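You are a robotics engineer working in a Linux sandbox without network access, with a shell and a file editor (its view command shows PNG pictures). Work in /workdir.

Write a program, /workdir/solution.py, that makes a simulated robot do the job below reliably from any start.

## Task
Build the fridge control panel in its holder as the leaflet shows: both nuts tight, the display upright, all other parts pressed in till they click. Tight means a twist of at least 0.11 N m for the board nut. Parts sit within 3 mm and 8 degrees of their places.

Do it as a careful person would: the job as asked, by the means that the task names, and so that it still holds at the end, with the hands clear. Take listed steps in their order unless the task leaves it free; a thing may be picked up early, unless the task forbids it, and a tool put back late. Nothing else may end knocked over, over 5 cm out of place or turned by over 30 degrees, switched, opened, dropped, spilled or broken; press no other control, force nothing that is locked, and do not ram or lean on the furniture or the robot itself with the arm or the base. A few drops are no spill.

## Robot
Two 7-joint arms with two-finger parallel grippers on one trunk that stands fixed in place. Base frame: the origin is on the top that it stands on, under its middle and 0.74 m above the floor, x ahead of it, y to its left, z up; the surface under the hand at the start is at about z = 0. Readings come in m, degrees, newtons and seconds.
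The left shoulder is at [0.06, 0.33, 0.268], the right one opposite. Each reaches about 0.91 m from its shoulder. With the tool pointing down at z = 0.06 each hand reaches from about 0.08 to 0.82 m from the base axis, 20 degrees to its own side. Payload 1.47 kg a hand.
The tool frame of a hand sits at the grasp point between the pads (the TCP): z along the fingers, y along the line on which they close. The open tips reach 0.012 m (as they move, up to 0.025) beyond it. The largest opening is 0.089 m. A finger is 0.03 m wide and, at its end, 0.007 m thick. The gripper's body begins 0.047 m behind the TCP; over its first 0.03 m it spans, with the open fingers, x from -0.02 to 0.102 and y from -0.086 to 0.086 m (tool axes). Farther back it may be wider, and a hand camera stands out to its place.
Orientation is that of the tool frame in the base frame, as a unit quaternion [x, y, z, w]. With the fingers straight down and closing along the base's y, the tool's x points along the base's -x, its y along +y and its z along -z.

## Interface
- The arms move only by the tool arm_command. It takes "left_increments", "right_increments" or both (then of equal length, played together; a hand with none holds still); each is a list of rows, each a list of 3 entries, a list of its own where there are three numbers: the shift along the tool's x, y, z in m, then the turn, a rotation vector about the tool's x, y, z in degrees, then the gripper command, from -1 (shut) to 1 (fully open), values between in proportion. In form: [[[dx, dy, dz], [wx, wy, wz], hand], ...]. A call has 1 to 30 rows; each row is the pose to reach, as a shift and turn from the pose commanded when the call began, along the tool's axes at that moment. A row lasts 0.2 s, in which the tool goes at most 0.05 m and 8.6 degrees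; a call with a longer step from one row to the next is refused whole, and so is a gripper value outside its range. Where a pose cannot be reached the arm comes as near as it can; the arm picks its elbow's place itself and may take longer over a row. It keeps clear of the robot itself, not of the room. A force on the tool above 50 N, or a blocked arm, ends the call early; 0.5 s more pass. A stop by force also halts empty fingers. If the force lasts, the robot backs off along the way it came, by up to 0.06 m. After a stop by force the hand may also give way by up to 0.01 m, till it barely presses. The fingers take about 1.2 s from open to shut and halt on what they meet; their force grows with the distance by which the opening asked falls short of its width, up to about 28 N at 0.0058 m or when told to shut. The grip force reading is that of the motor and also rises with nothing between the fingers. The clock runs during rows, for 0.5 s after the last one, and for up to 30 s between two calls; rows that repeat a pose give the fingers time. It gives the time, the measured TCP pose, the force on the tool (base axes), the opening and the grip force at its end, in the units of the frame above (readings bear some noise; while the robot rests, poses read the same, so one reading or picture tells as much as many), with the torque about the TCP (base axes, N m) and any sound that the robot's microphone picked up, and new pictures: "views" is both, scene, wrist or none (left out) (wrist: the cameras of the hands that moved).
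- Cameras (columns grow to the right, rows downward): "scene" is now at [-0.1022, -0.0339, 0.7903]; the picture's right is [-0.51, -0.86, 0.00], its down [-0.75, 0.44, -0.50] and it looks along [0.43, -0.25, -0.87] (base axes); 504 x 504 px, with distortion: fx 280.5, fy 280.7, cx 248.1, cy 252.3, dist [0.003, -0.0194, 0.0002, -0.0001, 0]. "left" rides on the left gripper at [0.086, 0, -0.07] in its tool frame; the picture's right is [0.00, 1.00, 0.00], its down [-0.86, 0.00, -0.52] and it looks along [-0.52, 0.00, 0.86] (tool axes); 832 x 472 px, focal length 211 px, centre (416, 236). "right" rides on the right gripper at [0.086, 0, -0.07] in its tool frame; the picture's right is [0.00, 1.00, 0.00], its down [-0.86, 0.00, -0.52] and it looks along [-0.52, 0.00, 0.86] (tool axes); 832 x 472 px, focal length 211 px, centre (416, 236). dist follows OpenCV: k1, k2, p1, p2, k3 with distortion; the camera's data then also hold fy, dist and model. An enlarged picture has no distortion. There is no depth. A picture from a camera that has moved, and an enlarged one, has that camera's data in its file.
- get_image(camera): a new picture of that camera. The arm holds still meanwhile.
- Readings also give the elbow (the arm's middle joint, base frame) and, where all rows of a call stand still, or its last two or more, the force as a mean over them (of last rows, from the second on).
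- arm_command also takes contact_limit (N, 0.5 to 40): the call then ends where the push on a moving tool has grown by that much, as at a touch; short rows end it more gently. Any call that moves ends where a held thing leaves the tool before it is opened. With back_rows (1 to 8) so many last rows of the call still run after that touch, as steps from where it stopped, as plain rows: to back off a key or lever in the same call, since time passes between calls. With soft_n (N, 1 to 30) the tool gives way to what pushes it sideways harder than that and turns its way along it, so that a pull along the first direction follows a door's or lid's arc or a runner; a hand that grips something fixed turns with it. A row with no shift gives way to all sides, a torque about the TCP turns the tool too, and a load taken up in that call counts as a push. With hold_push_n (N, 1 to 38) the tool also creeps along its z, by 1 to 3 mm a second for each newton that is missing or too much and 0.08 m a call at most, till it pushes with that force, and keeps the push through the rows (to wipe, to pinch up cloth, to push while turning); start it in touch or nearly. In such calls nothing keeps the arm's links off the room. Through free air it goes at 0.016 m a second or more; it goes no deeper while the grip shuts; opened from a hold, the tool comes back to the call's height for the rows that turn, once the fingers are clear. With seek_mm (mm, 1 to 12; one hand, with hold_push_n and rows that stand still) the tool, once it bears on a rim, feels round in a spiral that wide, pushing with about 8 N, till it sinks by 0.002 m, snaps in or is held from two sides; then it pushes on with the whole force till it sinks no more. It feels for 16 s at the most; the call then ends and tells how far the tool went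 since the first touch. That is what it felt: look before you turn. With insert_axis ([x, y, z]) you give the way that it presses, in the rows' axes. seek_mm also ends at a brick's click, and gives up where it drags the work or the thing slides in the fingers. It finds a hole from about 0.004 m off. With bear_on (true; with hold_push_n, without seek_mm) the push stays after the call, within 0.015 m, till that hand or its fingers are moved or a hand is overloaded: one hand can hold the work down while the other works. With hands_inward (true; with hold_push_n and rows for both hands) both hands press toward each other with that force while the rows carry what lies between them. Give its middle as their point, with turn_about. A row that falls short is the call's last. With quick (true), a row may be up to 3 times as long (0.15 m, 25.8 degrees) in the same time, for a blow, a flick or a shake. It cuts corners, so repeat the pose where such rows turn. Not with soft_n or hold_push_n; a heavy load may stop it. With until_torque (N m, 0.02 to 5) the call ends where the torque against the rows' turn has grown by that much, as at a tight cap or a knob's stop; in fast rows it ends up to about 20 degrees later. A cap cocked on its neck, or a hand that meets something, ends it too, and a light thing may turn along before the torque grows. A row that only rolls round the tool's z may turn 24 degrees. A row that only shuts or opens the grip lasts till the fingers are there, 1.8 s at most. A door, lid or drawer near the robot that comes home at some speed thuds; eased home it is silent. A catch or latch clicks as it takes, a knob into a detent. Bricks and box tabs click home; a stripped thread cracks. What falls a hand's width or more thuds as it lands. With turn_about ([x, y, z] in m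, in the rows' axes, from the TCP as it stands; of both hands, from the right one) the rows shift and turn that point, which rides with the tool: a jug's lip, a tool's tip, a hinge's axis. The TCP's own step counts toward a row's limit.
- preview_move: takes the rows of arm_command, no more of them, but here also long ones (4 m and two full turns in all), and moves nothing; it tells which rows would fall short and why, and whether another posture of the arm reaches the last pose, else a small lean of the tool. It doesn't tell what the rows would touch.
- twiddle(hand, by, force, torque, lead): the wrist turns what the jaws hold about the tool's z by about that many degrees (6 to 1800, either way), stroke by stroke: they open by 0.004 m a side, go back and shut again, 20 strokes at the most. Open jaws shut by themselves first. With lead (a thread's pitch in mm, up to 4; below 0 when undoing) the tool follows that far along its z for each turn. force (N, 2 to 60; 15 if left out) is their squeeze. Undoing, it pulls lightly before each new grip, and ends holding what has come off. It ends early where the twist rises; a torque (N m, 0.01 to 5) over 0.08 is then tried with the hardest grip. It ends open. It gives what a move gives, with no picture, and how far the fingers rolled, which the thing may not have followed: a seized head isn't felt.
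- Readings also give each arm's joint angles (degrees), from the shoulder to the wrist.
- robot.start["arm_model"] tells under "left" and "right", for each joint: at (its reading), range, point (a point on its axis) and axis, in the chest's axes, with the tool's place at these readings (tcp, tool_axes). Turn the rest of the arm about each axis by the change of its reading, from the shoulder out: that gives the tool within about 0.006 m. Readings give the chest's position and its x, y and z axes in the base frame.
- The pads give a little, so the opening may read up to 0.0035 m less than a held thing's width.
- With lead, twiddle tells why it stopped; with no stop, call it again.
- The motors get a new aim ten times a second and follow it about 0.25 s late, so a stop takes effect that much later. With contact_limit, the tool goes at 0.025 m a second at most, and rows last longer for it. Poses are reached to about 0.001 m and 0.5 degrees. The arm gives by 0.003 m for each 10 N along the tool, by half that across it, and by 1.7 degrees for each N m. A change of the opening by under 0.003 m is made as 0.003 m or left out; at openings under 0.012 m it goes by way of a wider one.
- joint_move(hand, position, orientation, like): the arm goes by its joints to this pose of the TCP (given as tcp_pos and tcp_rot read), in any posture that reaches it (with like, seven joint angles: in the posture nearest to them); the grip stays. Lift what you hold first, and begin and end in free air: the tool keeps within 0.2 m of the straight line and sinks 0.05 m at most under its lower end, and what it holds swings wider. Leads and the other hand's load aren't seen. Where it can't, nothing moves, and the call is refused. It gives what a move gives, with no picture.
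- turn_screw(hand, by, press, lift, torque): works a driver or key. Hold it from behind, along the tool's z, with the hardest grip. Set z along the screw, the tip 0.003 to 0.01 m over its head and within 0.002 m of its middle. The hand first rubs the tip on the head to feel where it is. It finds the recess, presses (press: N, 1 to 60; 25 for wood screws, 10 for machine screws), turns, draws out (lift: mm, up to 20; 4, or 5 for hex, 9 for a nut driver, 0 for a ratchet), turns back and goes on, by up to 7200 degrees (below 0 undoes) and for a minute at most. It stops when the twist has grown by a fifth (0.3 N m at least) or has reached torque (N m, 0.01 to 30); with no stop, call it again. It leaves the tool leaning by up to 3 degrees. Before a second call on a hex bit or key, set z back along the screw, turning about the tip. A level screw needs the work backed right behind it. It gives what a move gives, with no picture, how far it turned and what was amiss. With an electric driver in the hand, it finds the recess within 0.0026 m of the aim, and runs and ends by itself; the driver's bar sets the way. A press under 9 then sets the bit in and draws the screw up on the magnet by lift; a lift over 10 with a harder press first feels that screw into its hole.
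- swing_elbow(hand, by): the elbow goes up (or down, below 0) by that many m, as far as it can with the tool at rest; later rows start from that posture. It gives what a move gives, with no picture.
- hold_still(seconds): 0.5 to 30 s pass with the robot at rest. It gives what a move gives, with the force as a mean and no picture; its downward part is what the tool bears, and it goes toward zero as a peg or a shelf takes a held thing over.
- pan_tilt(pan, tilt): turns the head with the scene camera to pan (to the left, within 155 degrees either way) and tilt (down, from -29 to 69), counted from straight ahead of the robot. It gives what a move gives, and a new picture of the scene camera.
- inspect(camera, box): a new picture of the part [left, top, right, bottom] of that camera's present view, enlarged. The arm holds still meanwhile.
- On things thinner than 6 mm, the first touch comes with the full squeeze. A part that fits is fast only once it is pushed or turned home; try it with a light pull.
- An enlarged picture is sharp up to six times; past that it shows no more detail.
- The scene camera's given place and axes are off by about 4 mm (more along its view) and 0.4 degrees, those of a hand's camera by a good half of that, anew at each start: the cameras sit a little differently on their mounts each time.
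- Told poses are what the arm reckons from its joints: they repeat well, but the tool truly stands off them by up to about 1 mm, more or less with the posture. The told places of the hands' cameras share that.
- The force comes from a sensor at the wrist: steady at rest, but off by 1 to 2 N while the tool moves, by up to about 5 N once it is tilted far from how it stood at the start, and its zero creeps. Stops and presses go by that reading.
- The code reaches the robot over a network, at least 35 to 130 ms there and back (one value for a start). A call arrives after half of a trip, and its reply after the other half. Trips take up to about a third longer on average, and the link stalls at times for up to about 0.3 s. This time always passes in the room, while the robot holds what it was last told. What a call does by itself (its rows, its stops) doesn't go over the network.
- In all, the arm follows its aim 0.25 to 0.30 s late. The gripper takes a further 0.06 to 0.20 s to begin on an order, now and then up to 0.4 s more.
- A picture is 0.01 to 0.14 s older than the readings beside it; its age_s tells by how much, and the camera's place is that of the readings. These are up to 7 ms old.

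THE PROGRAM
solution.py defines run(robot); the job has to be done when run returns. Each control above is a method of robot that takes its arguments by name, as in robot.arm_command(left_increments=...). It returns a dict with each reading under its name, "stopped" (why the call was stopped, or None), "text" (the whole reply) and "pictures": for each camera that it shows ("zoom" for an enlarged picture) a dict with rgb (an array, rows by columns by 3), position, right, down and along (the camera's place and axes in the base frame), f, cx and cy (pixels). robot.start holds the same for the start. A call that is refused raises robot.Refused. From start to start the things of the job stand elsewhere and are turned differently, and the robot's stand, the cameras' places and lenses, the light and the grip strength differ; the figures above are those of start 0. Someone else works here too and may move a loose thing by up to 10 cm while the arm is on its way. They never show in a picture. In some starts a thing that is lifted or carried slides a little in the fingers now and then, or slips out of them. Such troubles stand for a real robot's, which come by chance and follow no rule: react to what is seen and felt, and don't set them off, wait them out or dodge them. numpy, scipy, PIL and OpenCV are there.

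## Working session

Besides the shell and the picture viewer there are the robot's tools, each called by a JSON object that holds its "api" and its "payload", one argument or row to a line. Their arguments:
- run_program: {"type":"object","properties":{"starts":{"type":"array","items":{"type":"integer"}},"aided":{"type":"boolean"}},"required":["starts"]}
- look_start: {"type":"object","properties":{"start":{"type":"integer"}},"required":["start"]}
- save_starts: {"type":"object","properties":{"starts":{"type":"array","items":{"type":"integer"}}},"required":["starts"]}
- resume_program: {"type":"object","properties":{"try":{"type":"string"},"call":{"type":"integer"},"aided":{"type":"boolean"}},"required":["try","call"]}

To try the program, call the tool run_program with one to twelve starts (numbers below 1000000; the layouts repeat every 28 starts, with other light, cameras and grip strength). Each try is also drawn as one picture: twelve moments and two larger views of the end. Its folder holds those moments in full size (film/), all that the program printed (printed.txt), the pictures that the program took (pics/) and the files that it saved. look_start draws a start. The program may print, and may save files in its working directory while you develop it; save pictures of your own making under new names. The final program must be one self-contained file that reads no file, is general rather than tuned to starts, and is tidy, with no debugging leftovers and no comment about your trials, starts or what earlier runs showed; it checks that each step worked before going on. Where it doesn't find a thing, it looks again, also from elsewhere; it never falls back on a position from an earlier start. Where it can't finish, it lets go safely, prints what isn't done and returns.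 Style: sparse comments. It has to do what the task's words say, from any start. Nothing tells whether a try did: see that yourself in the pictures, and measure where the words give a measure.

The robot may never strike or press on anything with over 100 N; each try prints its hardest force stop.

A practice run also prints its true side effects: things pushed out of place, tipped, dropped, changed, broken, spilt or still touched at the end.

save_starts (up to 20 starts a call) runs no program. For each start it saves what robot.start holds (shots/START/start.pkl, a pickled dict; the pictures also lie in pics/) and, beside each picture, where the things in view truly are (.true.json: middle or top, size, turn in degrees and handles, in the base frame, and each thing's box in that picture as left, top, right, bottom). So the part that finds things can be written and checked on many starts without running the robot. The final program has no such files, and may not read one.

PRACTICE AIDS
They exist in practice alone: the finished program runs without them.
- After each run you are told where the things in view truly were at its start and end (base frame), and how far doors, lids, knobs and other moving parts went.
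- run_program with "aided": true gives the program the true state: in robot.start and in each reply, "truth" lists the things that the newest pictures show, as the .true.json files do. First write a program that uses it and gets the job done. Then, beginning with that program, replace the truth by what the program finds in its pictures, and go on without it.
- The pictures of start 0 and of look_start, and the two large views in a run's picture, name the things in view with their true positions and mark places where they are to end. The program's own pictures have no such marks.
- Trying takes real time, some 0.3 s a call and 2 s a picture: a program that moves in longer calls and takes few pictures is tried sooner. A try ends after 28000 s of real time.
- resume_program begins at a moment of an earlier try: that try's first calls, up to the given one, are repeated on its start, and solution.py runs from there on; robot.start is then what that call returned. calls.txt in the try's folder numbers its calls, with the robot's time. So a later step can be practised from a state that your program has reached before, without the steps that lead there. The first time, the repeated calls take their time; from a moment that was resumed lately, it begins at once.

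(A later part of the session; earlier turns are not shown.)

View /tmp/s.png

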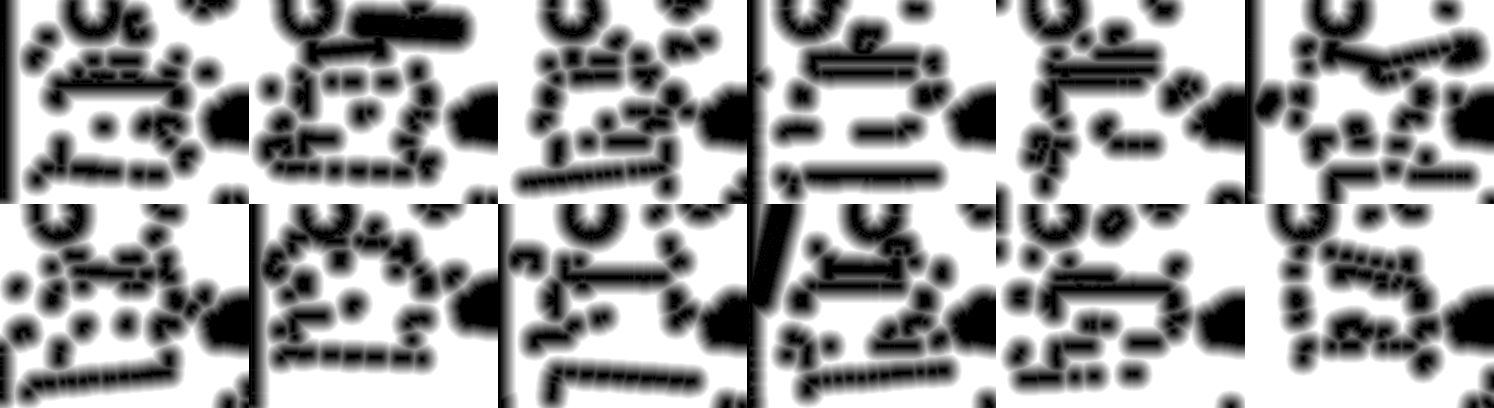

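```bash
cd /workdir && wc -l src/*.py && cat src/00_head.py src/10_fit.py
```

```text
   80 src/00_head.py
  322 src/10_fit.py
  111 src/12_shapes.py
   93 src/14_kinds.py
  125 src/15_find.py
   85 src/20_kinematics.py
  175 src/25_space.py
  142 src/30_arm.py
   70 src/35_pilot.py
  155 src/40_bench.py
 1358 total
"""Builds the fridge control panel: board, nuts, fuse, buzzer, relay, display, cover, key caps."""
import copy
import itertools
from dataclasses import dataclass

import cv2
import numpy as np
from scipy.sparse.csgraph import dijkstra
from scipy.spatial.transform import Rotation

MM = 0.001
EX, EY, EZ = np.eye(3)


class Trouble(Exception):
    """A step did not work; it may be tried again."""


class Refusal(Trouble):
    """The robot did not take a call."""


class GiveUp(Exception):
    """The job cannot be finished."""


# ---------------------------------------------------------------- geometry

def turn(vector):
    return Rotation.from_rotvec(vector).as_matrix()


def turn_vector(matrix):
    return Rotation.from_matrix(matrix).as_rotvec()


def unit(vector):
    return vector / np.linalg.norm(vector, axis=-1, keepdims=True)


def wrap(angle, period=2 * np.pi):
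    return (angle + period / 2) % period - period / 2


class Pose:
    def __init__(self, p=(0, 0, 0), R=None):
        self.p = np.array(p, float)
        self.R = np.eye(3) if R is None else np.array(R, float)

    @staticmethod
    def flat(x, y, z, yaw):
        return Pose((x, y, z), turn(EZ * yaw))

    def __matmul__(self, other):
        return Pose(self.p + self.R @ other.p, self.R @ other.R)

    def __call__(self, points):
        return np.asarray(points) @ self.R.T + self.p

    def inv(self):
        return Pose(-self.R.T @ self.p, self.R.T)

    def shifted(self, by):
        return Pose(self.p + by, self.R)

    def nudged(self, step):
        return Pose(self.p + step[:3], turn(step[3:6]) @ self.R)

    def step_to(self, other):
        return np.r_[other.p - self.p, turn_vector(other.R @ self.R.T)]

    @property
    def yaw(self):
        return np.arctan2(self.R[1, 0], self.R[0, 0])

    @property
    def tilt(self):
        return np.arccos(np.clip(self.R[2, 2], -1, 1))


# ---------------------------------------------------------------- edge models and their fit to pictures

BRIGHT = np.array([1, 1, 1]) / 3
RED = np.array([1, -0.5, -0.5])
GREEN = np.array([-0.5, 1, -0.5])
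BLUE = np.array([-0.7, -0.3, 1])
YELLOW = np.array([0.5, 0.5, -1])
ORANGE = np.array([1, 0, -1])
ANY = np.zeros(3)


def rectangle(x, y, length, width):
    return np.array([x, y]) + np.array([[-1, -1], [1, -1], [1, 1], [-1, 1]]) * [length / 2, width / 2]


def circle(x, y, diameter, corners=36):
    angle = np.arange(corners) * 2 * np.pi / corners
    return np.array([x, y]) + np.c_[np.cos(angle), np.sin(angle)] * diameter / 2


def side_normals(polygon):
    return np.cross(unit(np.c_[np.roll(polygon, -1, 0) - polygon, np.zeros(len(polygon))]), EZ)


class Shape:
    """Edges and hiding solids of a thing, given in mm.

    Each edge point has a tangent, a direction that points into the thing, the colour that grows
    in that direction, and the normals of the two faces that meet there.
    """

    def __init__(self, spacing=2.0):
        self.spacing = spacing
        self.rows = []
        self.solids = []

    def line(self, a, b, inward, colour=ANY, faces=(EZ, EZ), outline=False, tag=0):
        a, b = np.asarray(a, float), np.asarray(b, float)
        count = max(1, int(round(np.linalg.norm(b - a) / self.spacing)))
        for share in (np.arange(count) + 0.5) / count:
            self.rows.append(np.r_[(a + share * (b - a)) * MM, unit(b - a), inward, colour, *faces, outline, tag])
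        return self

    def patch(self, polygon, z, colour=ANY, tag=0):
        """A flat mark; its corners run counter-clockwise."""
        for a, b in zip(polygon, np.roll(polygon, -1, 0)):
            self.line(np.r_[a, z], np.r_[b, z], np.cross(EZ, unit(np.r_[b - a, 0])), colour, tag=tag)
        return self

    def solid(self, polygon, low, high, bevel=0.0):
        out = side_normals(polygon)
        offsets = np.r_[(out[:, :2] * polygon).sum(1), high, -low] - bevel
        self.solids.append((np.vstack([out, EZ, -EZ]), offsets * MM))
        return self

    def prism(self, polygon, low, high, colour=ANY, foot=True, creases=False, bevel=0.0, tag=0):
        """A convex upright solid: its outline in its colour, and its inner edges if asked."""
        out = side_normals(polygon)
        for a, b, side, before in zip(polygon, np.roll(polygon, -1, 0), out, np.roll(out, 1, 0)):
            corner = (side + before) * (1 - side @ before)
            edges = [(np.r_[a, high], np.r_[b, high], EZ, side + EZ), (np.r_[a, low], np.r_[a, high], before, corner),
                     (np.r_[a, low], np.r_[b, low], -EZ, side - EZ)]
            for start, end, face, outward in edges[:2 + foot]:
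                self.line(start - bevel * outward, end - bevel * outward, -side - face, colour, (side, face),
                          not (creases and face is EZ), tag)
        return self.solid(polygon, low, high, bevel)

    def socket(self, inner, outer, low, high, tag=0):
        """A pale rim."""
        self.patch(outer, high, ANY, tag).patch(inner, high, -BRIGHT, tag)
        step = max(1, len(inner) // 8)
        for k in range(0, len(inner), step):
            self.solid(np.array([inner[k - step], outer[k - step], outer[k], inner[k]]), low, high)
        return self

    def add(self, other, pose=Pose()):
        for row in other.rows:
            vectors = row[:18].reshape(6, 3) @ pose.R.T
            self.rows.append(np.r_[vectors[0] + pose.p, *vectors[1:3], row[9:12], *vectors[4:], row[18:]])
        self.solids += [(normals @ pose.R.T, offsets + normals @ pose.R.T @ pose.p) for normals, offsets in other.solids]
        return self

    def done(self):
        rows = np.array(self.rows)
        self.points, self.tangents, self.inward, self.colour, self.face_a, self.face_b = np.split(rows[:, :18], 6, 1)
        self.outline, self.tag = rows[:, 18] > 0, rows[:, 19].astype(int)
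        return self

    def hides(self, eye, points, slack=0.6 * MM):
        hidden = np.zeros(len(points), bool)
        rays = points - eye
        end = 1 - slack / np.linalg.norm(rays, axis=1)
        for normals, offsets in self.solids:
            rate = rays @ normals.T
            rate[np.abs(rate) < 1e-12] = 1e-12
            at = (offsets - 0.15 * MM - normals @ eye) / rate
            enter = np.where(rate < 0, at, 0).max(1)
            leave = np.where(rate > 0, at, 1).min(1)
            hidden |= enter < np.minimum(leave, end)
        return hidden

    def seen_from(self, eye):
        """Indices of the edge points in sight, and their colours."""
        rays = eye - self.points
        a, b = (rays * self.face_a).sum(1) > 0, (rays * self.face_b).sum(1) > 0
        index = np.flatnonzero((a != b) | (a & b & ~self.outline))
        index = index[~self.hides(eye, self.points[index])]
        crease = (a & b & (self.face_a != self.face_b).any(1))[index]
        return index, np.where(crease[:, None], 0, self.colour[index])


class Balls:
    """Balls that hide what lies behind them."""

    def __init__(self, balls):
        self.balls = balls

    def hides(self, eye, points):
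        length = np.linalg.norm(points - eye, axis=1)
        rays, hidden = (points - eye) / length[:, None], np.zeros(len(points), bool)
        for centre, radius in zip(self.balls[:, :3] - eye, self.balls[:, 3]):
            along = rays @ centre
            hidden |= (centre @ centre - along ** 2 < radius ** 2) & (along > 0) & (along < length)
        return hidden


def camera_pose(picture):
    axes = np.c_[picture['right'], picture['down'], picture['along']]
    return Pose(picture['position'], Rotation.from_matrix(axes).as_matrix())


class View:
    """A picture with the corrected pose of its camera, and the shapes that hide parts of it."""

    def __init__(self, picture, mount=np.zeros(6), tint=np.ones(3), tool=None, screens=()):
        self.told = camera_pose(picture)
        self.camera = self.mounted(mount)
        self.f = picture['f']
        self.centre = np.array([picture['cx'], picture['cy']]) - 0.5
        self.tool, self.screens = tool, list(screens)
        self.rgb = picture['rgb']
        self.size = np.array(self.rgb.shape[1::-1])
        self.image = cv2.GaussianBlur((self.rgb / tint).astype(np.float32), (0, 0), 0.8)

    def mounted(self, mount):
        return self.told @ Pose().nudged(mount[:6])

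    def behind(self, screens):
        view = copy.copy(self)
        view.screens = self.screens + list(screens)
        return view

    def project(self, points, camera=None):
        camera = camera or self.camera
        local = (np.asarray(points) - camera.p) @ camera.R
        return self.centre + self.f * local[..., :2] / np.maximum(local[..., 2:], 1e-4)

    def shows(self, points, border=3):
        points = np.asarray(points)
        pixels = self.project(points)
        seen = ((pixels > border) & (pixels < self.size - border)).all(-1)
        for shape, pose in self.screens:
            back = pose.inv()
            seen[seen] = ~shape.hides(back(self.camera.p), back(points[seen]))
        return seen

    def sample(self, pixels):
        flat = np.asarray(pixels, np.float32).reshape(len(pixels), -1, 2)
        values = cv2.remap(self.image, flat, None, cv2.INTER_LINEAR, borderMode=cv2.BORDER_REPLICATE)
        return values.reshape(*np.shape(pixels)[:-1], 3)


def grey_tint(pixels):
    """The colour cast, from pixels of which most are grey."""
    shares = (pixels + 1) / (pixels + 1).mean(1, keepdims=True)
    tint = np.median(shares, 0)
    for width in (0.1, 0.05, 0.03):
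        weight = np.exp(-((shares - tint) ** 2).sum(1) / width ** 2) + 1e-12
        tint = weight @ shares / weight.sum()
    return tint


class Sighting:
    """The edge points of one shape in one view, and the picture's contrast across each of them."""

    def __init__(self, view, shape, place, x, reach):
        self.view, self.place = view, place
        pose, camera = place(x, view)
        index, colour = shape.seen_from(pose.inv()(camera.p))
        keep = view.shows(pose(shape.points[index]))
        self.index, colour = index[keep], colour[keep]
        self.points, self.tag = shape.points[self.index], shape.tag[self.index]
        self.origin = self.pixels(x)
        along = unit(view.project(pose(self.points + 0.2 * MM * shape.tangents[self.index]), camera) - self.origin + 1e-9)
        inward = view.project(pose(self.points + 0.2 * MM * shape.inward[self.index]), camera) - self.origin
        self.normal = along[:, ::-1] * [1, -1]
        self.normal *= np.where((self.normal * inward).sum(1) < 0, -1, 1)[:, None]
        self.pixel = np.maximum((pose(self.points) - camera.p) @ camera.R[:, 2], 0.02) / view.f
        self.steps = int(np.clip(reach / self.pixel.min(), 2, 90)) + 3 if len(self.index) else 3
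        self.contrast = np.zeros((len(self.index), 2 * self.steps - 1))
        if len(self.index):
            self.contrast = self.profile(along, colour, shape.spacing * MM)

    def profile(self, along, colour, spacing):
        across = np.arange(-self.steps, self.steps + 1)[:, None, None] * self.normal[:, None, None]
        width = np.clip(0.4 * spacing / self.pixel, 0.7, 4)[:, None] * np.linspace(-1, 1, 5)
        spots = self.origin[:, None, None] + across + (width[..., None] * along[:, None])[:, None]
        values = self.view.sample(spots).mean(2)
        level = cv2.blur(values.mean(2), (9, 1))[:, 1:-1] + 25
        slope = (values[:, 2:] - values[:, :-2]) / level[..., None]
        signed = (slope * colour[:, None]).sum(2)
        return np.where(colour.any(1)[:, None], np.maximum(signed, 0), np.sqrt((slope ** 2).mean(2)))

    def pixels(self, x):
        pose, camera = self.place(x, self.view)
        return self.view.project(pose(self.points), camera)

    def offsets(self, x):
        return ((self.pixels(x) - self.origin) * self.normal).sum(1)

    def slopes(self, x):
        here = self.offsets(x)
        return np.array([self.offsets(x + step) - here for step in np.eye(len(x)) * 1e-5]).T / 1e-5

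    def support(self, offsets, blur):
        votes = self.contrast / (self.contrast + 0.06)
        votes = cv2.GaussianBlur(votes.astype(np.float32), (0, 1), blur, sigmaY=1e-3)
        column = np.clip(np.rint(offsets).astype(int) + self.steps - 1, 0, votes.shape[1] - 1)
        return votes[np.arange(len(votes)), column].sum(-1)

    def peaks(self, reach):
        """Offset of the nearest clear edge from each point, and a weight for it."""
        at = np.arange(self.contrast.shape[1]) - self.steps + 1
        c = self.contrast
        top = np.pad((c[:, 1:-1] >= c[:, :-2]) & (c[:, 1:-1] > c[:, 2:]), ((0, 0), (1, 1)))
        width = np.maximum(reach / self.pixel, 1.5)[:, None]
        best = np.clip((top * c * np.exp(-(at / width) ** 2)).argmax(1), 1, len(at) - 2)
        rows = np.arange(len(c))
        left, middle, right = c[rows, best - 1], c[rows, best], c[rows, best + 1]
        shift = np.clip(0.5 * (left - right) / np.minimum(left - 2 * middle + right, -1e-6), -0.5, 0.5)
        return at[best] + shift, top[rows, best] * middle ** 2 / (middle ** 2 + 0.04 ** 2)


@dataclass
class Fit:
    x: np.ndarray
    score: float
    count: int
    sightings: list
    hits: list

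    def share(self, tag):
        hits = np.concatenate([hit[s.tag == tag] for s, hit in zip(self.sightings, self.hits)] + [[]])
        return hits.mean() if len(hits) else 0.0


def fit_edges(items, x, spread, search=None, reach=(1.2 * MM, 0.7 * MM, 0.5 * MM)):
    """Fits parameters x so that shapes lie on the edges of pictures.

    items: (view, shape, place), where place(x, view) gives the poses of shape and camera.
    spread: how far each parameter may be off. search: (span, step) of each, for a first grid search.
    """
    prior = np.array(x, float)
    x = prior.copy()

    def sight(far):
        return [s for s in (Sighting(*item, x, far) for item in items) if len(s.index)]

    if search is not None:
        axes = [np.linspace(-span, span, 2 * int(round(span / step)) + 1) for span, step in search]
        grid = np.array(list(itertools.product(*axes)))
        votes = np.zeros(len(grid))
        for probe, item in ((Sighting(*item, x, 0), item) for item in items):
            if len(probe.index):
                slopes = probe.slopes(x)
                far = (np.abs(slopes) @ [span for span, _ in search] * probe.pixel).max()
                blur = max(0.35 * np.median(np.abs(slopes) @ [step * (span > 0) for span, step in search]), 0.6)
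                sighting = Sighting(*item, x, far)
                for part in np.array_split(np.arange(len(grid)), len(grid) // 1500 + 1):
                    votes[part] += sighting.support(grid[part] @ slopes.T, blur)
        x = x + grid[np.argmax(votes * (1 - 0.02 * ((grid / spread) ** 2).mean(1)))]
    sightings, hits = [], []
    for far in reach:
        sightings = sight(far)
        if not sightings:
            return Fit(x, 0.0, 0, [], [])
        found, strength = (np.concatenate(v) for v in zip(*(s.peaks(far) for s in sightings)))
        pixel = np.concatenate([s.pixel for s in sightings])
        noise = np.maximum(0.3 * far / pixel, 0.6)
        slopes = np.vstack([s.slopes(x) for s in sightings])
        step = np.zeros(len(x))
        for _ in range(6):
            miss = found - slopes @ step
            weight = 0.3 * strength / (noise ** 2 + miss ** 2) * noise ** 2 / (noise ** 2 + 0.25 * miss ** 2)
            normal = slopes.T @ (weight[:, None] * slopes) + np.diag(1 / np.square(spread))
            step = np.linalg.solve(normal, slopes.T @ (weight * found) + (prior - x) / np.square(spread))
        x = x + step
        hit = strength * (np.abs(found - slopes @ step) < np.maximum(0.45 * MM / pixel, 1.2))
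        hits = np.split(hit, np.cumsum([len(s.index) for s in sightings])[:-1])
    return Fit(x, float(hit.mean()), len(hit), sightings, hits)


FLAT = (0, 1, 5)
LEVEL = (0, 1, 2, 5)
FREE = (0, 1, 2, 3, 4, 5)


def fit_pose(views, shape, pose, free=FLAT, spread=(0.01, 0.01, 0.2), search=None, frame=None, **more):
    """Fits a pose, which moves along and about the free axes of a frame (the base, if none)."""
    frame = frame or Pose()
    local = frame.inv() @ pose

    def posed(x):
        step = np.zeros(6)
        step[list(free)] = x
        return frame @ local.nudged(step)

    items = [(view, shape, lambda x, view: (posed(x), view.camera)) for view in views]
    fit = fit_edges(items, np.zeros(len(free)), np.array(spread), search, **more)
    return posed(fit.x), fit
```

```bash
cd /workdir && cat src/12_shapes.py src/14_kinds.py
```

```text
# ---------------------------------------------------------------- the things of the job (mm; x along the panel, z = 0 at the foot)

STUDS, KEYS = (-138, 138), (52, 78, 104)
MARK = 1  # tag of the edges that tell one end of a thing from the other


def arrow(tip, base, y):
    return np.array([[tip, y], [base, y - 3.9], [base, y + 3.9]])


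def finger_shape(opening):
    """Both fingers in the tool frame."""
    finger = Shape(1.0).prism(rectangle(0, 1.025, 31.55, 2.05), 0.87, 39.2, -BRIGHT, bevel=0.2)
    finger.prism(rectangle(0, 4.43, 30.9, 4.76), 2.8, 40.9, -BRIGHT).prism(rectangle(0, 10.35, 14.5, 7.05), 11.7, 34, -BRIGHT)
    tips = Pose((0.87 * MM, 0, tip_depth(opening)), turn(EX * np.pi))
    shape = Shape(1.0)
    for side in (0, np.pi):
        shape.add(finger, tips @ Pose(R=turn(EZ * side)) @ Pose((0, opening / 2, 0)))
    return shape.done()


def hand_screen(opening):
    """What the hand hides from its own camera, in the tool frame."""
    gap, tip = opening / 2 / MM, tip_depth(opening) / MM
    links = Shape().solid(np.array([[8, -75], [52, -75], [gap + 20, tip - 32], [gap, tip - 32]]), -13, 13)
    half = Shape().solid(rectangle(0, gap + 3.5, 34, 8.4), tip - 42, tip + 0.3)
    half.solid(rectangle(0, gap + 10, 18, 10), tip - 42, tip - 10).add(links, Pose(R=np.c_[EY, EZ, EX]))
    return Shape().solid(rectangle(0, 0, 80, 110), -150, -50).add(half).add(half, Pose(R=turn(EZ * np.pi)))


def plate_shape():
    shape = Shape(2.5).patch(arrow(-149.6, -134.9, -17.1), 23.3, RED, MARK).solid(rectangle(0, 0, 326, 62), 0, 18)
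    for side, stud in zip((-1, 1), STUDS):
        shape.patch(rectangle(0, side * 11, 250, 5.6), 25.6).patch(circle(stud, 0, 17.9, 24), 25.9)
        shape.prism(circle(stud, 0, 5.1, 12), 26, 38, foot=False)
    return shape.done()


def holder_shape():
    return Shape(2.5).socket(rectangle(0, 0, 328.1, 63.8), rectangle(0, 0, 341.4, 76.9), 0, 19.2).add(plate_shape()).done()


def board_shape():
    shape = Shape().prism(rectangle(0, 0, 300, 42), 0, 2, GREEN).patch(arrow(-149, -134.4, -16.2), 2, RED, MARK)
    for x in (-67, -57, -35.5, -28.5, -4, 28):
        shape.patch(rectangle(x, 0, 2.7, 8.4), 2, RED)
    for x in STUDS:
        shape.patch(circle(x, 0, 6.9, 12), 2, -GREEN)
    shape.socket(rectangle(-62, 0, 21.3, 21.3), rectangle(-62, 0, 26.1, 26.1), 2, 7, MARK)
    shape.socket(circle(-32, 0, 17.2, 24), circle(-32, 0, 23.4, 24), 2, 7, MARK)
    shape.socket(rectangle(12, 0, 49.3, 25.3), rectangle(12, 0, 54.1, 30.1), 2, 7)
    for x in KEYS:
        shape.prism(rectangle(x, 0, 11.5, 11.5), 2, 7, -GREEN).solid(circle(x, 0, 5, 8), 7, 26)
    for x in (-112.7, -83.3):
        shape.prism(rectangle(x, 0, 11, 13.6), 2, 13.3, -GREEN)
    return shape.done()


def fuse_shape():
    tube = Shape(1.0).prism(circle(0, 0, 6.2, 24), -16, 16)
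    shape = Shape(1.0).add(tube, Pose((0, 0, 3 * MM), turn(EY * np.pi / 2)))
    for side in (-1, 1):
        shape.line((side * 9.7, -2, 5.7), (side * 9.7, 2, 5.7), -side * EX)
    return shape.done()


def fuse_rest_shape():
    shape = Shape(1.5).prism(rectangle(0, 0, 50, 30), 0, 2.7, RED)
    for x, y in itertools.product((-12, 12), (-7.4, 7.4)):
        shape.prism(rectangle(x, y, 8, 7), 2.7, 13.8, foot=False, creases=True)
    return shape.done()


def display_shape():
    shape = Shape(1.5).prism(rectangle(0, 0, 47.8, 23.8), 0, 18, -BRIGHT, creases=True, bevel=0.3)
    return shape.patch(rectangle(0, -9.6, 42.6, 2.5), 18, BRIGHT, MARK).done()


def cover_shape():
    shape = Shape(2.5).prism(rectangle(0, 0, 320, 56), 0, 33.8, creases=True)
    shape.patch(rectangle(12, 0, 48.5, 25.5), 33.8, -BRIGHT)
    for x in KEYS:
        shape.patch(circle(x, 0, 17.1, 24), 33.8, -BRIGHT, MARK)
    return shape.done()


def nut_shape():
    return Shape(1.0).prism(circle(0, 0, 20.1), 0, 11, YELLOW, bevel=0.45).patch(circle(0, 0, 4.9, 12), 11, -BRIGHT).done()


def round_shape(diameter, height, colour):
    return Shape(1.0).prism(circle(0, 0, diameter), 0, height, colour, bevel=0.15).done()


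def relay_shape():
    return Shape(1.0).prism(rectangle(0, 0, 20, 20), 0, 18, BLUE, creases=True, bevel=0.15).done()


LEAFLET_LEAN = Pose(R=turn(EX * np.radians(62)))


def leaflet_shape():
    """The ruled sheet, which leans back from its foot."""
    sheet = Shape(8.0).patch(rectangle(0, 148.5, 420, 297), 0)
    for x in (-202, -121.5, -40.5, 40.5, 121.5, 202):
        sheet.line((x, 8, 0), (x, 272, 0), EX)
    for y in (8, 140, 272):
        sheet.line((-202, y, 0), (202, y, 0), EY)
    return Shape(8.0).add(sheet, LEAFLET_LEAN).done()


def hue_of(rgb):
    """Hue in degrees from red toward yellow, and saturation."""
    red, green, blue = np.moveaxis(rgb / (rgb.sum(-1, keepdims=True) + 15), -1, 0)
    across, along = (red + green) / 2 - blue, 0.866 * (red - green)
    return np.degrees(np.arctan2(across, along)), np.hypot(across, along)


def coloured(hue, width, strong, too_strong=9.0):
    def likeness(rgb, _cell):
        found, saturation = hue_of(rgb)
        match = np.exp(-(wrap(found - hue, 360) / width) ** 2 - (saturation / too_strong) ** 4)
        return match * np.clip(1.4 * saturation / strong - 0.4, 0, 1)
    return likeness


def black(rgb, cell):
    light = rgb.mean(2) + 5
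    around = cv2.morphologyEx(light, cv2.MORPH_CLOSE, np.ones((int(0.02 / cell) * 2 + 1,) * 2))
    return np.clip(np.log(around / light) / 0.7 - 0.15, 0, 1) * np.clip(2 - hue_of(rgb)[1] / 0.09, 0, 1)


def cream(rgb, _cell):
    hue, saturation = hue_of(rgb)
    return np.clip(saturation * np.sin(np.radians(hue)) / 0.035, -1, 1.3) * np.exp(-(saturation / 0.08) ** 4)


def digits(rgb, cell):
    dark = black(rgb, cell)
    return np.minimum(dark + 2 * cv2.blur(dark, (9, 9)) * coloured(140, 30, 0.08)(rgb, cell), 1)


def white(rgb, _cell):
    light = rgb.mean(2) + 5
    around = cv2.morphologyEx(light, cv2.MORPH_OPEN, np.ones((7, 7)))
    return np.clip(np.log(light / around) / 0.3, 0, 1) * np.clip(2 - hue_of(rgb)[1] / 0.04, 0, 1)


@dataclass(eq=False)
class Kind:
    """A sort of thing; all lengths are in mm.

    turns: in how many ways it looks the same, 0 if round. rim: the wall of a hollow thing.
    grip: the width between the pads, their place along it, and the height of their tips.
    """
    name: str
    shape: Shape
    size: tuple
    likeness: object
    turns: int = 0
    grip: tuple = None
    rim: float = 0.0
    foot: float = 0.0
    posts: tuple = ()

    @property
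    def long(self):
        return self.size[0] > 100

    @property
    def height(self):
        return self.size[2] * MM

    @property
    def width(self):
        return self.grip[0] * MM

    def corners(self, more=0.0):
        length, width = np.array(self.size[:2]) * MM / 2 + more
        return np.array(list(itertools.product((-length, length), (-width, width), (0, self.height))))

    def screen(self, more):
        return Shape().solid(rectangle(0, 0, self.size[0] + 2 * more, self.size[1] + 2 * more), 0, self.size[2])


HOLDER = Kind('holder', holder_shape(), (342, 78, 20), coloured(50, 20, 0.07, 0.2), 1, rim=8,
              posts=((0, 310, 47, 26), (-138, 6, 6, 39), (138, 6, 6, 39)))
BOARD = Kind('board', board_shape(), (300, 42, 2), coloured(177, 22, 0.1), 1, (30.1, 4, 3), foot=12,
             posts=((78, 64, 12, 26), (-98, 41, 14, 14), (-18, 114, 30, 7)))
COVER = Kind('cover', cover_shape(), (320, 56, 34), cream, 1, (56, 0, 21))
FUSE_REST = Kind('fuse rest', fuse_rest_shape(), (50, 30, 14), coloured(50, 20, 0.07, 0.18), 2)
FUSE = Kind('fuse', fuse_shape(), (32, 6.2, 6), white, 2, (6.2, 0, -0.5))
DISPLAY = Kind('display', display_shape(), (48, 24, 18), digits, 1, (24, 0, 8))
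RELAY = Kind('relay', relay_shape(), (20, 20, 18), coloured(-104, 9, 0.2), 4, (20, 0, 8))
BUZZER = Kind('buzzer', round_shape(16, 17, -BRIGHT), (16, 16, 17), black, 0, (16, 0, 8))
NUT = Kind('nut', nut_shape(), (20, 20, 11), coloured(71, 9, 0.2), 0, (20, 0, 3))
CAPS = [Kind(f'{name} cap', round_shape(15, 16, colour), (15, 15, 16), likeness, 0, (15, 0, 8.5))
        for name, colour, likeness in (('orange', ORANGE, coloured(52, 11, 0.25)), ('blue', BLUE, coloured(-117, 9, 0.2)),
                                       ('green', GREEN, coloured(150, 18, 0.16)))]
PLATE, LEAFLET = plate_shape(), leaflet_shape()
STUD = Shape(1.0).prism(circle(0, 0, 5.1, 24), 0, 10.3, -GREEN, foot=False, bevel=0.2).done()
HALF_TURN = Pose(R=turn(EZ * np.pi))
```

```bash
cd /workdir && cat src/15_find.py src/20_kinematics.py
```

```text
# ---------------------------------------------------------------- finding things on the bench

def ground(xs, ys, z):
    return np.stack([*np.meshgrid(xs, ys, indexing='ij'), np.full((len(xs), len(ys)), z)], -1)


def bench_tint(view, wall):
    points = ground(np.arange(0.1, 0.5, 0.005), np.arange(wall + 0.03, wall + 0.65, 0.005), 0)
    return grey_tint(view.sample(view.project(points))[view.shows(points)])


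def find_wall(view):
    """The y of the foot of the wall on the right: a long straight step from light to dark."""
    ys = np.arange(-0.3, -0.95, -0.002)
    points = ground(np.arange(0, 0.56, 0.01), ys, 0)
    light, seen = np.log(view.sample(view.project(points)).mean(2) + 8), view.shows(points)
    seen = seen[:, :-5] & seen[:, 5:]
    votes = (np.clip((light[:, :-5] - light[:, 5:]) / 0.2, 0, 1) * seen).sum(0)
    long = np.flatnonzero(votes > np.maximum(0.8 * seen.sum(0), 24))
    return ys[long[0]] - 0.012 if len(long) else None


def find_leaflet(views, holder):
    """The foot of the leaflet, which stands behind the holder."""
    search = [(0.021, 0.003), (0.045, 0.003), (0.14, 0.02)]
    fits = [fit_pose(views, LEAFLET, Pose.flat(holder.p[0] + x, holder.p[1] + y, 0, -np.pi / 2), spread=(0.05, 0.1, 0.2),
                     search=search, reach=(3 * MM, 2 * MM))
            for x in (0.18, 0.22, 0.26) for y in (-0.085, 0, 0.085)]
    pose, fit = max(fits, key=lambda found: found[1].score)
    return pose if fit.score > 0.3 else None


def plan(views, xs, ys, z, measure):
    """A measure of the colours on a level plane, as a mean over the views that see each spot."""
    points = ground(xs, ys, z)
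    total, weights = np.zeros((2, len(xs), len(ys)), np.float32)
    for view in views:
        weight = cv2.resize(view.shows(points[::3, ::3]).astype(np.float32), (len(ys), len(xs)))
        weight /= ((points - view.camera.p) ** 2).sum(-1) ** 2
        total += weight * measure(view.sample(view.project(points)), xs[1] - xs[0])
        weights += weight
    return total / (weights + 1e-6)


def stencil(kind, yaw, cell):
    """Positive on a thing's footprint, negative round it."""
    half = np.array(kind.size[:2]) / 2
    span = int((np.hypot(*half) + 14) * MM / cell)
    local = ground(*[np.arange(-span, span + 1) * cell / MM] * 2, 0) @ turn(EZ * yaw)
    beyond = (np.abs(local[..., :2]) - half).max(-1) if kind.turns else np.linalg.norm(local, axis=-1) - half[0]
    core = (beyond < 0) & (beyond > -(kind.rim or 99))
    ring = ((beyond > 5) & (beyond < 12)) | ((kind.rim > 0) & (beyond < -kind.rim - 6))
    return (core / core.sum() - ring / ring.sum()).astype(np.float32)


def candidates(views, kind, low, high, count):
    """Poses at which the views show a patch of the thing's colour and size, with their strength."""
    cell = (3 if kind.long else 2) * MM
    xs, ys = np.arange(low[0], high[0], cell), np.arange(low[1], high[1], cell)
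    fused = plan(views, xs, ys, kind.foot * MM + kind.height * (0.8 if kind.long else 0.5), kind.likeness)
    yaws = np.radians(np.arange(0, 180 / max(kind.turns / 2, 1), 2 if kind.long else 15) if kind.turns else [0])
    scores = np.array([cv2.filter2D(fused, -1, stencil(kind, yaw, cell), borderType=cv2.BORDER_CONSTANT) for yaw in yaws])
    best = scores.max(0)
    for _ in range(count):
        i, j = np.unravel_index(best.argmax(), best.shape)
        if best[i, j] < 0.12:
            return
        yield Pose.flat(xs[i], ys[j], 0, yaws[scores[:, i, j].argmax()]), best[i, j]
        best[np.hypot(*np.meshgrid(xs - xs[i], ys - ys[j], indexing='ij')) < 0.3 * sum(kind.size[:2]) * MM + 0.008] = 0


def refine(views, kind, pose, slack):
    """Fits a thing that lies within slack of a pose."""
    if not kind.long:
        search = [(slack, 0.7 * MM)] * 2 + [(min(40 * slack, 0.2) * bool(kind.turns), 0.04)]
        return fit_pose(views, kind.shape, pose, spread=(2 * slack, 2 * slack, 0.2 if kind.turns else 1e-6), search=search)
    free, spread = (FREE, (0.02, 0.02, 0.01, 0.15, 0.05, 0.05)) if kind is BOARD else (FLAT, (0.02, 0.02, 0.05))
    spans = {0: (2 * slack, MM), 1: (slack, MM), 5: (5 * slack, 0.006)}
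    return fit_pose(views, kind.shape, pose, free, spread, [spans.get(axis, (0, 1)) for axis in free], Pose.flat(*pose.p, pose.yaw),
                    reach=np.array([2, 1.2, 0.7, 0.5]) * MM)


def lies(kind, pose):
    """The ways in which a thing may lie on a patch."""
    ways = [pose @ Pose(R=turn(EZ * yaw)) for yaw in {1: (0, np.pi), 4: (0, 0.4, 0.8, 1.2)}.get(kind.turns, [0])]
    if kind is not BOARD:
        return ways
    return [way @ Pose((0, 0, z), turn(EX * roll))
            for way in ways for z, roll in ((0.012, 0), (0.006, 0), (0, 0), (0.008, 0.38), (0.008, -0.38))]


def best_fit(views, kind, poses, slack):
    return max((refine(views, kind, pose, slack) for pose in poses), key=lambda pair: pair[1].score + 0.3 * pair[1].share(MARK))


def find(views, kind, low, high):
    """The pose of the best match for a kind of thing, and how good it is."""
    found, worth = None, 0.0
    for pose, strength in candidates(views, kind, low, high, 5):
        if strength * 0.9 > worth:
            pose, fit = best_fit(views, kind, lies(kind, pose), 5 * MM)
            if fit.score > 0.4 and strength * fit.score > worth:
                found, worth = pose, strength * fit.score
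    return found, worth


class Clutter:
    """How far each spot of the bench is from anything that does not look like bare bench."""
    CELL = 3 * MM

    def __init__(self, views, low, high):
        def odd(rgb, _cell):
            light = np.log(rgb.mean(2) + 10)
            return np.clip(np.maximum(hue_of(rgb)[1] / 0.04, np.abs(light - cv2.blur(light, (7, 7))) / 0.07) - 1, 0, 1)

        self.low = np.array(low)
        share = plan(views, np.arange(low[0], high[0], self.CELL), np.arange(low[1], high[1], self.CELL), 0.004, odd)
        taken = cv2.morphologyEx((share > 0.45).astype(np.uint8), cv2.MORPH_OPEN, np.ones((2, 2)))
        self.gaps = cv2.distanceTransform(1 - taken, cv2.DIST_L2, 5) * self.CELL

    def gap(self, points):
        cells = np.clip(np.rint((points[..., :2] - self.low) / self.CELL).astype(int), 0, np.subtract(self.gaps.shape, 1))
        return self.gaps[cells[..., 0], cells[..., 1]]


# ---------------------------------------------------------------- the arms' reach and their clearance

ARM_BALLS = np.array([  # link, centre from the shoulder with all joints at zero, radius
    (0, 0, 0, -.25, .066), (0, 0, 0, -.19, .052), (0, 0, 0, -.13, .052), (1, 0, 0, -.07, .052), (1, 0, 0, 0, .058),
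    (1, 0, .04, 0, .055), (2, 0, .09, 0, .052), (2, 0, .1, .06, .042), (2, 0, .09, .12, .048), (2, 0, .04, .125, .052),
    (2, 0, 0, .135, .055), (2, 0, 0, .185, .048), (3, 0, 0, .235, .048), (3, 0, 0, .293, .05),
    (3, .0525, 0, .293, .053), (3, .0525, -.04, .293, .05), (4, .0525, -.068, .293, .052), (4, .02, -.072, .345, .046),
    (4, -.025, -.068, .4, .052), (4, -.025, -.035, .405, .05), (4, -.025, 0, .405, .053), (4, -.025, 0, .46, .043),
    (5, -.025, 0, .51, .043), (5, -.025, -.02, .555, .043), (5, -.025, -.05, .595, .037), (5, -.025, -.05, .6355, .045),
    (6, -.025, 0, .6355, .045), (6, -.065, 0, .6355, .046), (6, -.101, 0, .635, .046), (6, -.101, 0, .67, .043)])
HAND_BALLS = np.array([  # in the tool frame
    (0, 0, -.17, .052), (0, 0, -.13, .042), (0, .018, -.095, .036), (0, -.018, -.095, .036), (0, .027, -.065, .024),
    (0, -.027, -.065, .024), (0, 0, -.065, .024), (-.043, 0, -.099, .027), (.091, 0, -.082, .021), (.06, 0, -.102, .012)])


def tip_depth(opening):
    """How far the finger tips reach beyond the TCP."""
    return np.sqrt(0.055 ** 2 - ((opening - 0.018) / 2) ** 2) - 0.0299


def hand_balls(opening):
    finger = [(x, .0035, -z, .0035) for x in (-.0115, -.004, .004, .0115) for z in (.0035, .009)]
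    finger += [(x, .0055, -z, .0055) for x in (-.0095, 0, .0095) for z in (.016, .024, .032)]
    finger += [(0, .011, -.046, .013), (0, .022, -.057, .013), (0, .03, -.068, .013)]
    finger = np.array(finger) + [0, opening / 2, tip_depth(opening), 0]
    return np.vstack([HAND_BALLS, finger, finger * [1, -1, 1, 1]])


def tool_down(yaw, lean=(0, 0)):
    """Fingers down and closing along the heading yaw + 90 degrees; the camera lies toward yaw.

    lean: by how much the wrist leans toward the base's x and y, in radians.
    """
    return turn([-lean[1], lean[0], 0]) @ turn(EZ * yaw) @ np.diag([1.0, -1, -1])


class Chain:
    """Kinematics of one arm, for many postures at once."""

    def __init__(self, start, side):
        model = start['arm_model'][side]
        chest = Pose(start['chest position'], np.array(start['chest axes']).T)
        self.points, self.axes = chest(model['point']), unit(np.array(model['axis']) @ chest.R.T)
        self.tool = chest @ Pose(model['tcp'], Rotation.from_matrix(np.array(model['tool_axes']).T).as_matrix())
        self.limits = np.radians(model['range']).T + [[0.04], [-0.04]]
        self.limits[1, 3] += 0.03
        self.zero = np.radians(model['at'])
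        R, p = (v[0] for v in self.links(np.zeros((1, 7))))
        self.shoulder = self.points[1]
        self.link = ARM_BALLS[:, 0].astype(int)
        self.centres = np.einsum('nji,nj->ni', R[self.link], self.shoulder + ARM_BALLS[:, 1:4] - p[self.link])

    def links(self, q):
        turns = turn(((q - self.zero)[..., None] * self.axes).reshape(-1, 3)).reshape(len(q), 7, 3, 3)
        R, p = np.empty((len(q), 8, 3, 3)), np.zeros((len(q), 8, 3))
        R[:, 0] = np.eye(3)
        for j, point in enumerate(self.points):
            R[:, j + 1] = R[:, j] @ turns[:, j]
            p[:, j + 1] = p[:, j] + R[:, j] @ point - R[:, j + 1] @ point
        return R, p

    def tcp(self, q):
        R, p = self.links(q)
        return R[:, 7] @ self.tool.p + p[:, 7], R[:, 7] @ self.tool.R

    def balls(self, q):
        R, p = self.links(q)
        centres = np.einsum('knij,nj->kni', R[:, self.link], self.centres) + p[:, self.link]
        return np.concatenate([centres, np.broadcast_to(ARM_BALLS[:, 4:], (len(q), len(self.link), 1))], 2)

    def reach(self, q, position, rotation, rounds=4):
        """Postures near q for the tool poses, what they miss by, and the way in which the elbow is free."""
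        for count in range(rounds + 1):
            R, p = self.links(q)
            tcp = R[:, 7] @ self.tool.p + p[:, 7]
            miss = np.c_[position - tcp, 0.3 * turn_vector(rotation @ (R[:, 7] @ self.tool.R).transpose(0, 2, 1))]
            axes = np.einsum('knij,nj->kni', R[:, :7], self.axes)
            points = np.einsum('knij,nj->kni', R[:, :7], self.points) + p[:, :7]
            rates = np.concatenate([np.cross(axes, tcp[:, None] - points), 0.3 * axes], 2)
            if count == rounds:
                return q, np.linalg.norm(miss, axis=1), np.linalg.svd(rates)[0][:, :, 6]
            step = (rates @ np.linalg.solve(rates.transpose(0, 2, 1) @ rates + 2e-5 * np.eye(6), miss[..., None]))[..., 0]
            q = np.clip(q + step * 0.5 / np.maximum(np.abs(step).max(1, keepdims=True), 0.5), *self.limits)
```

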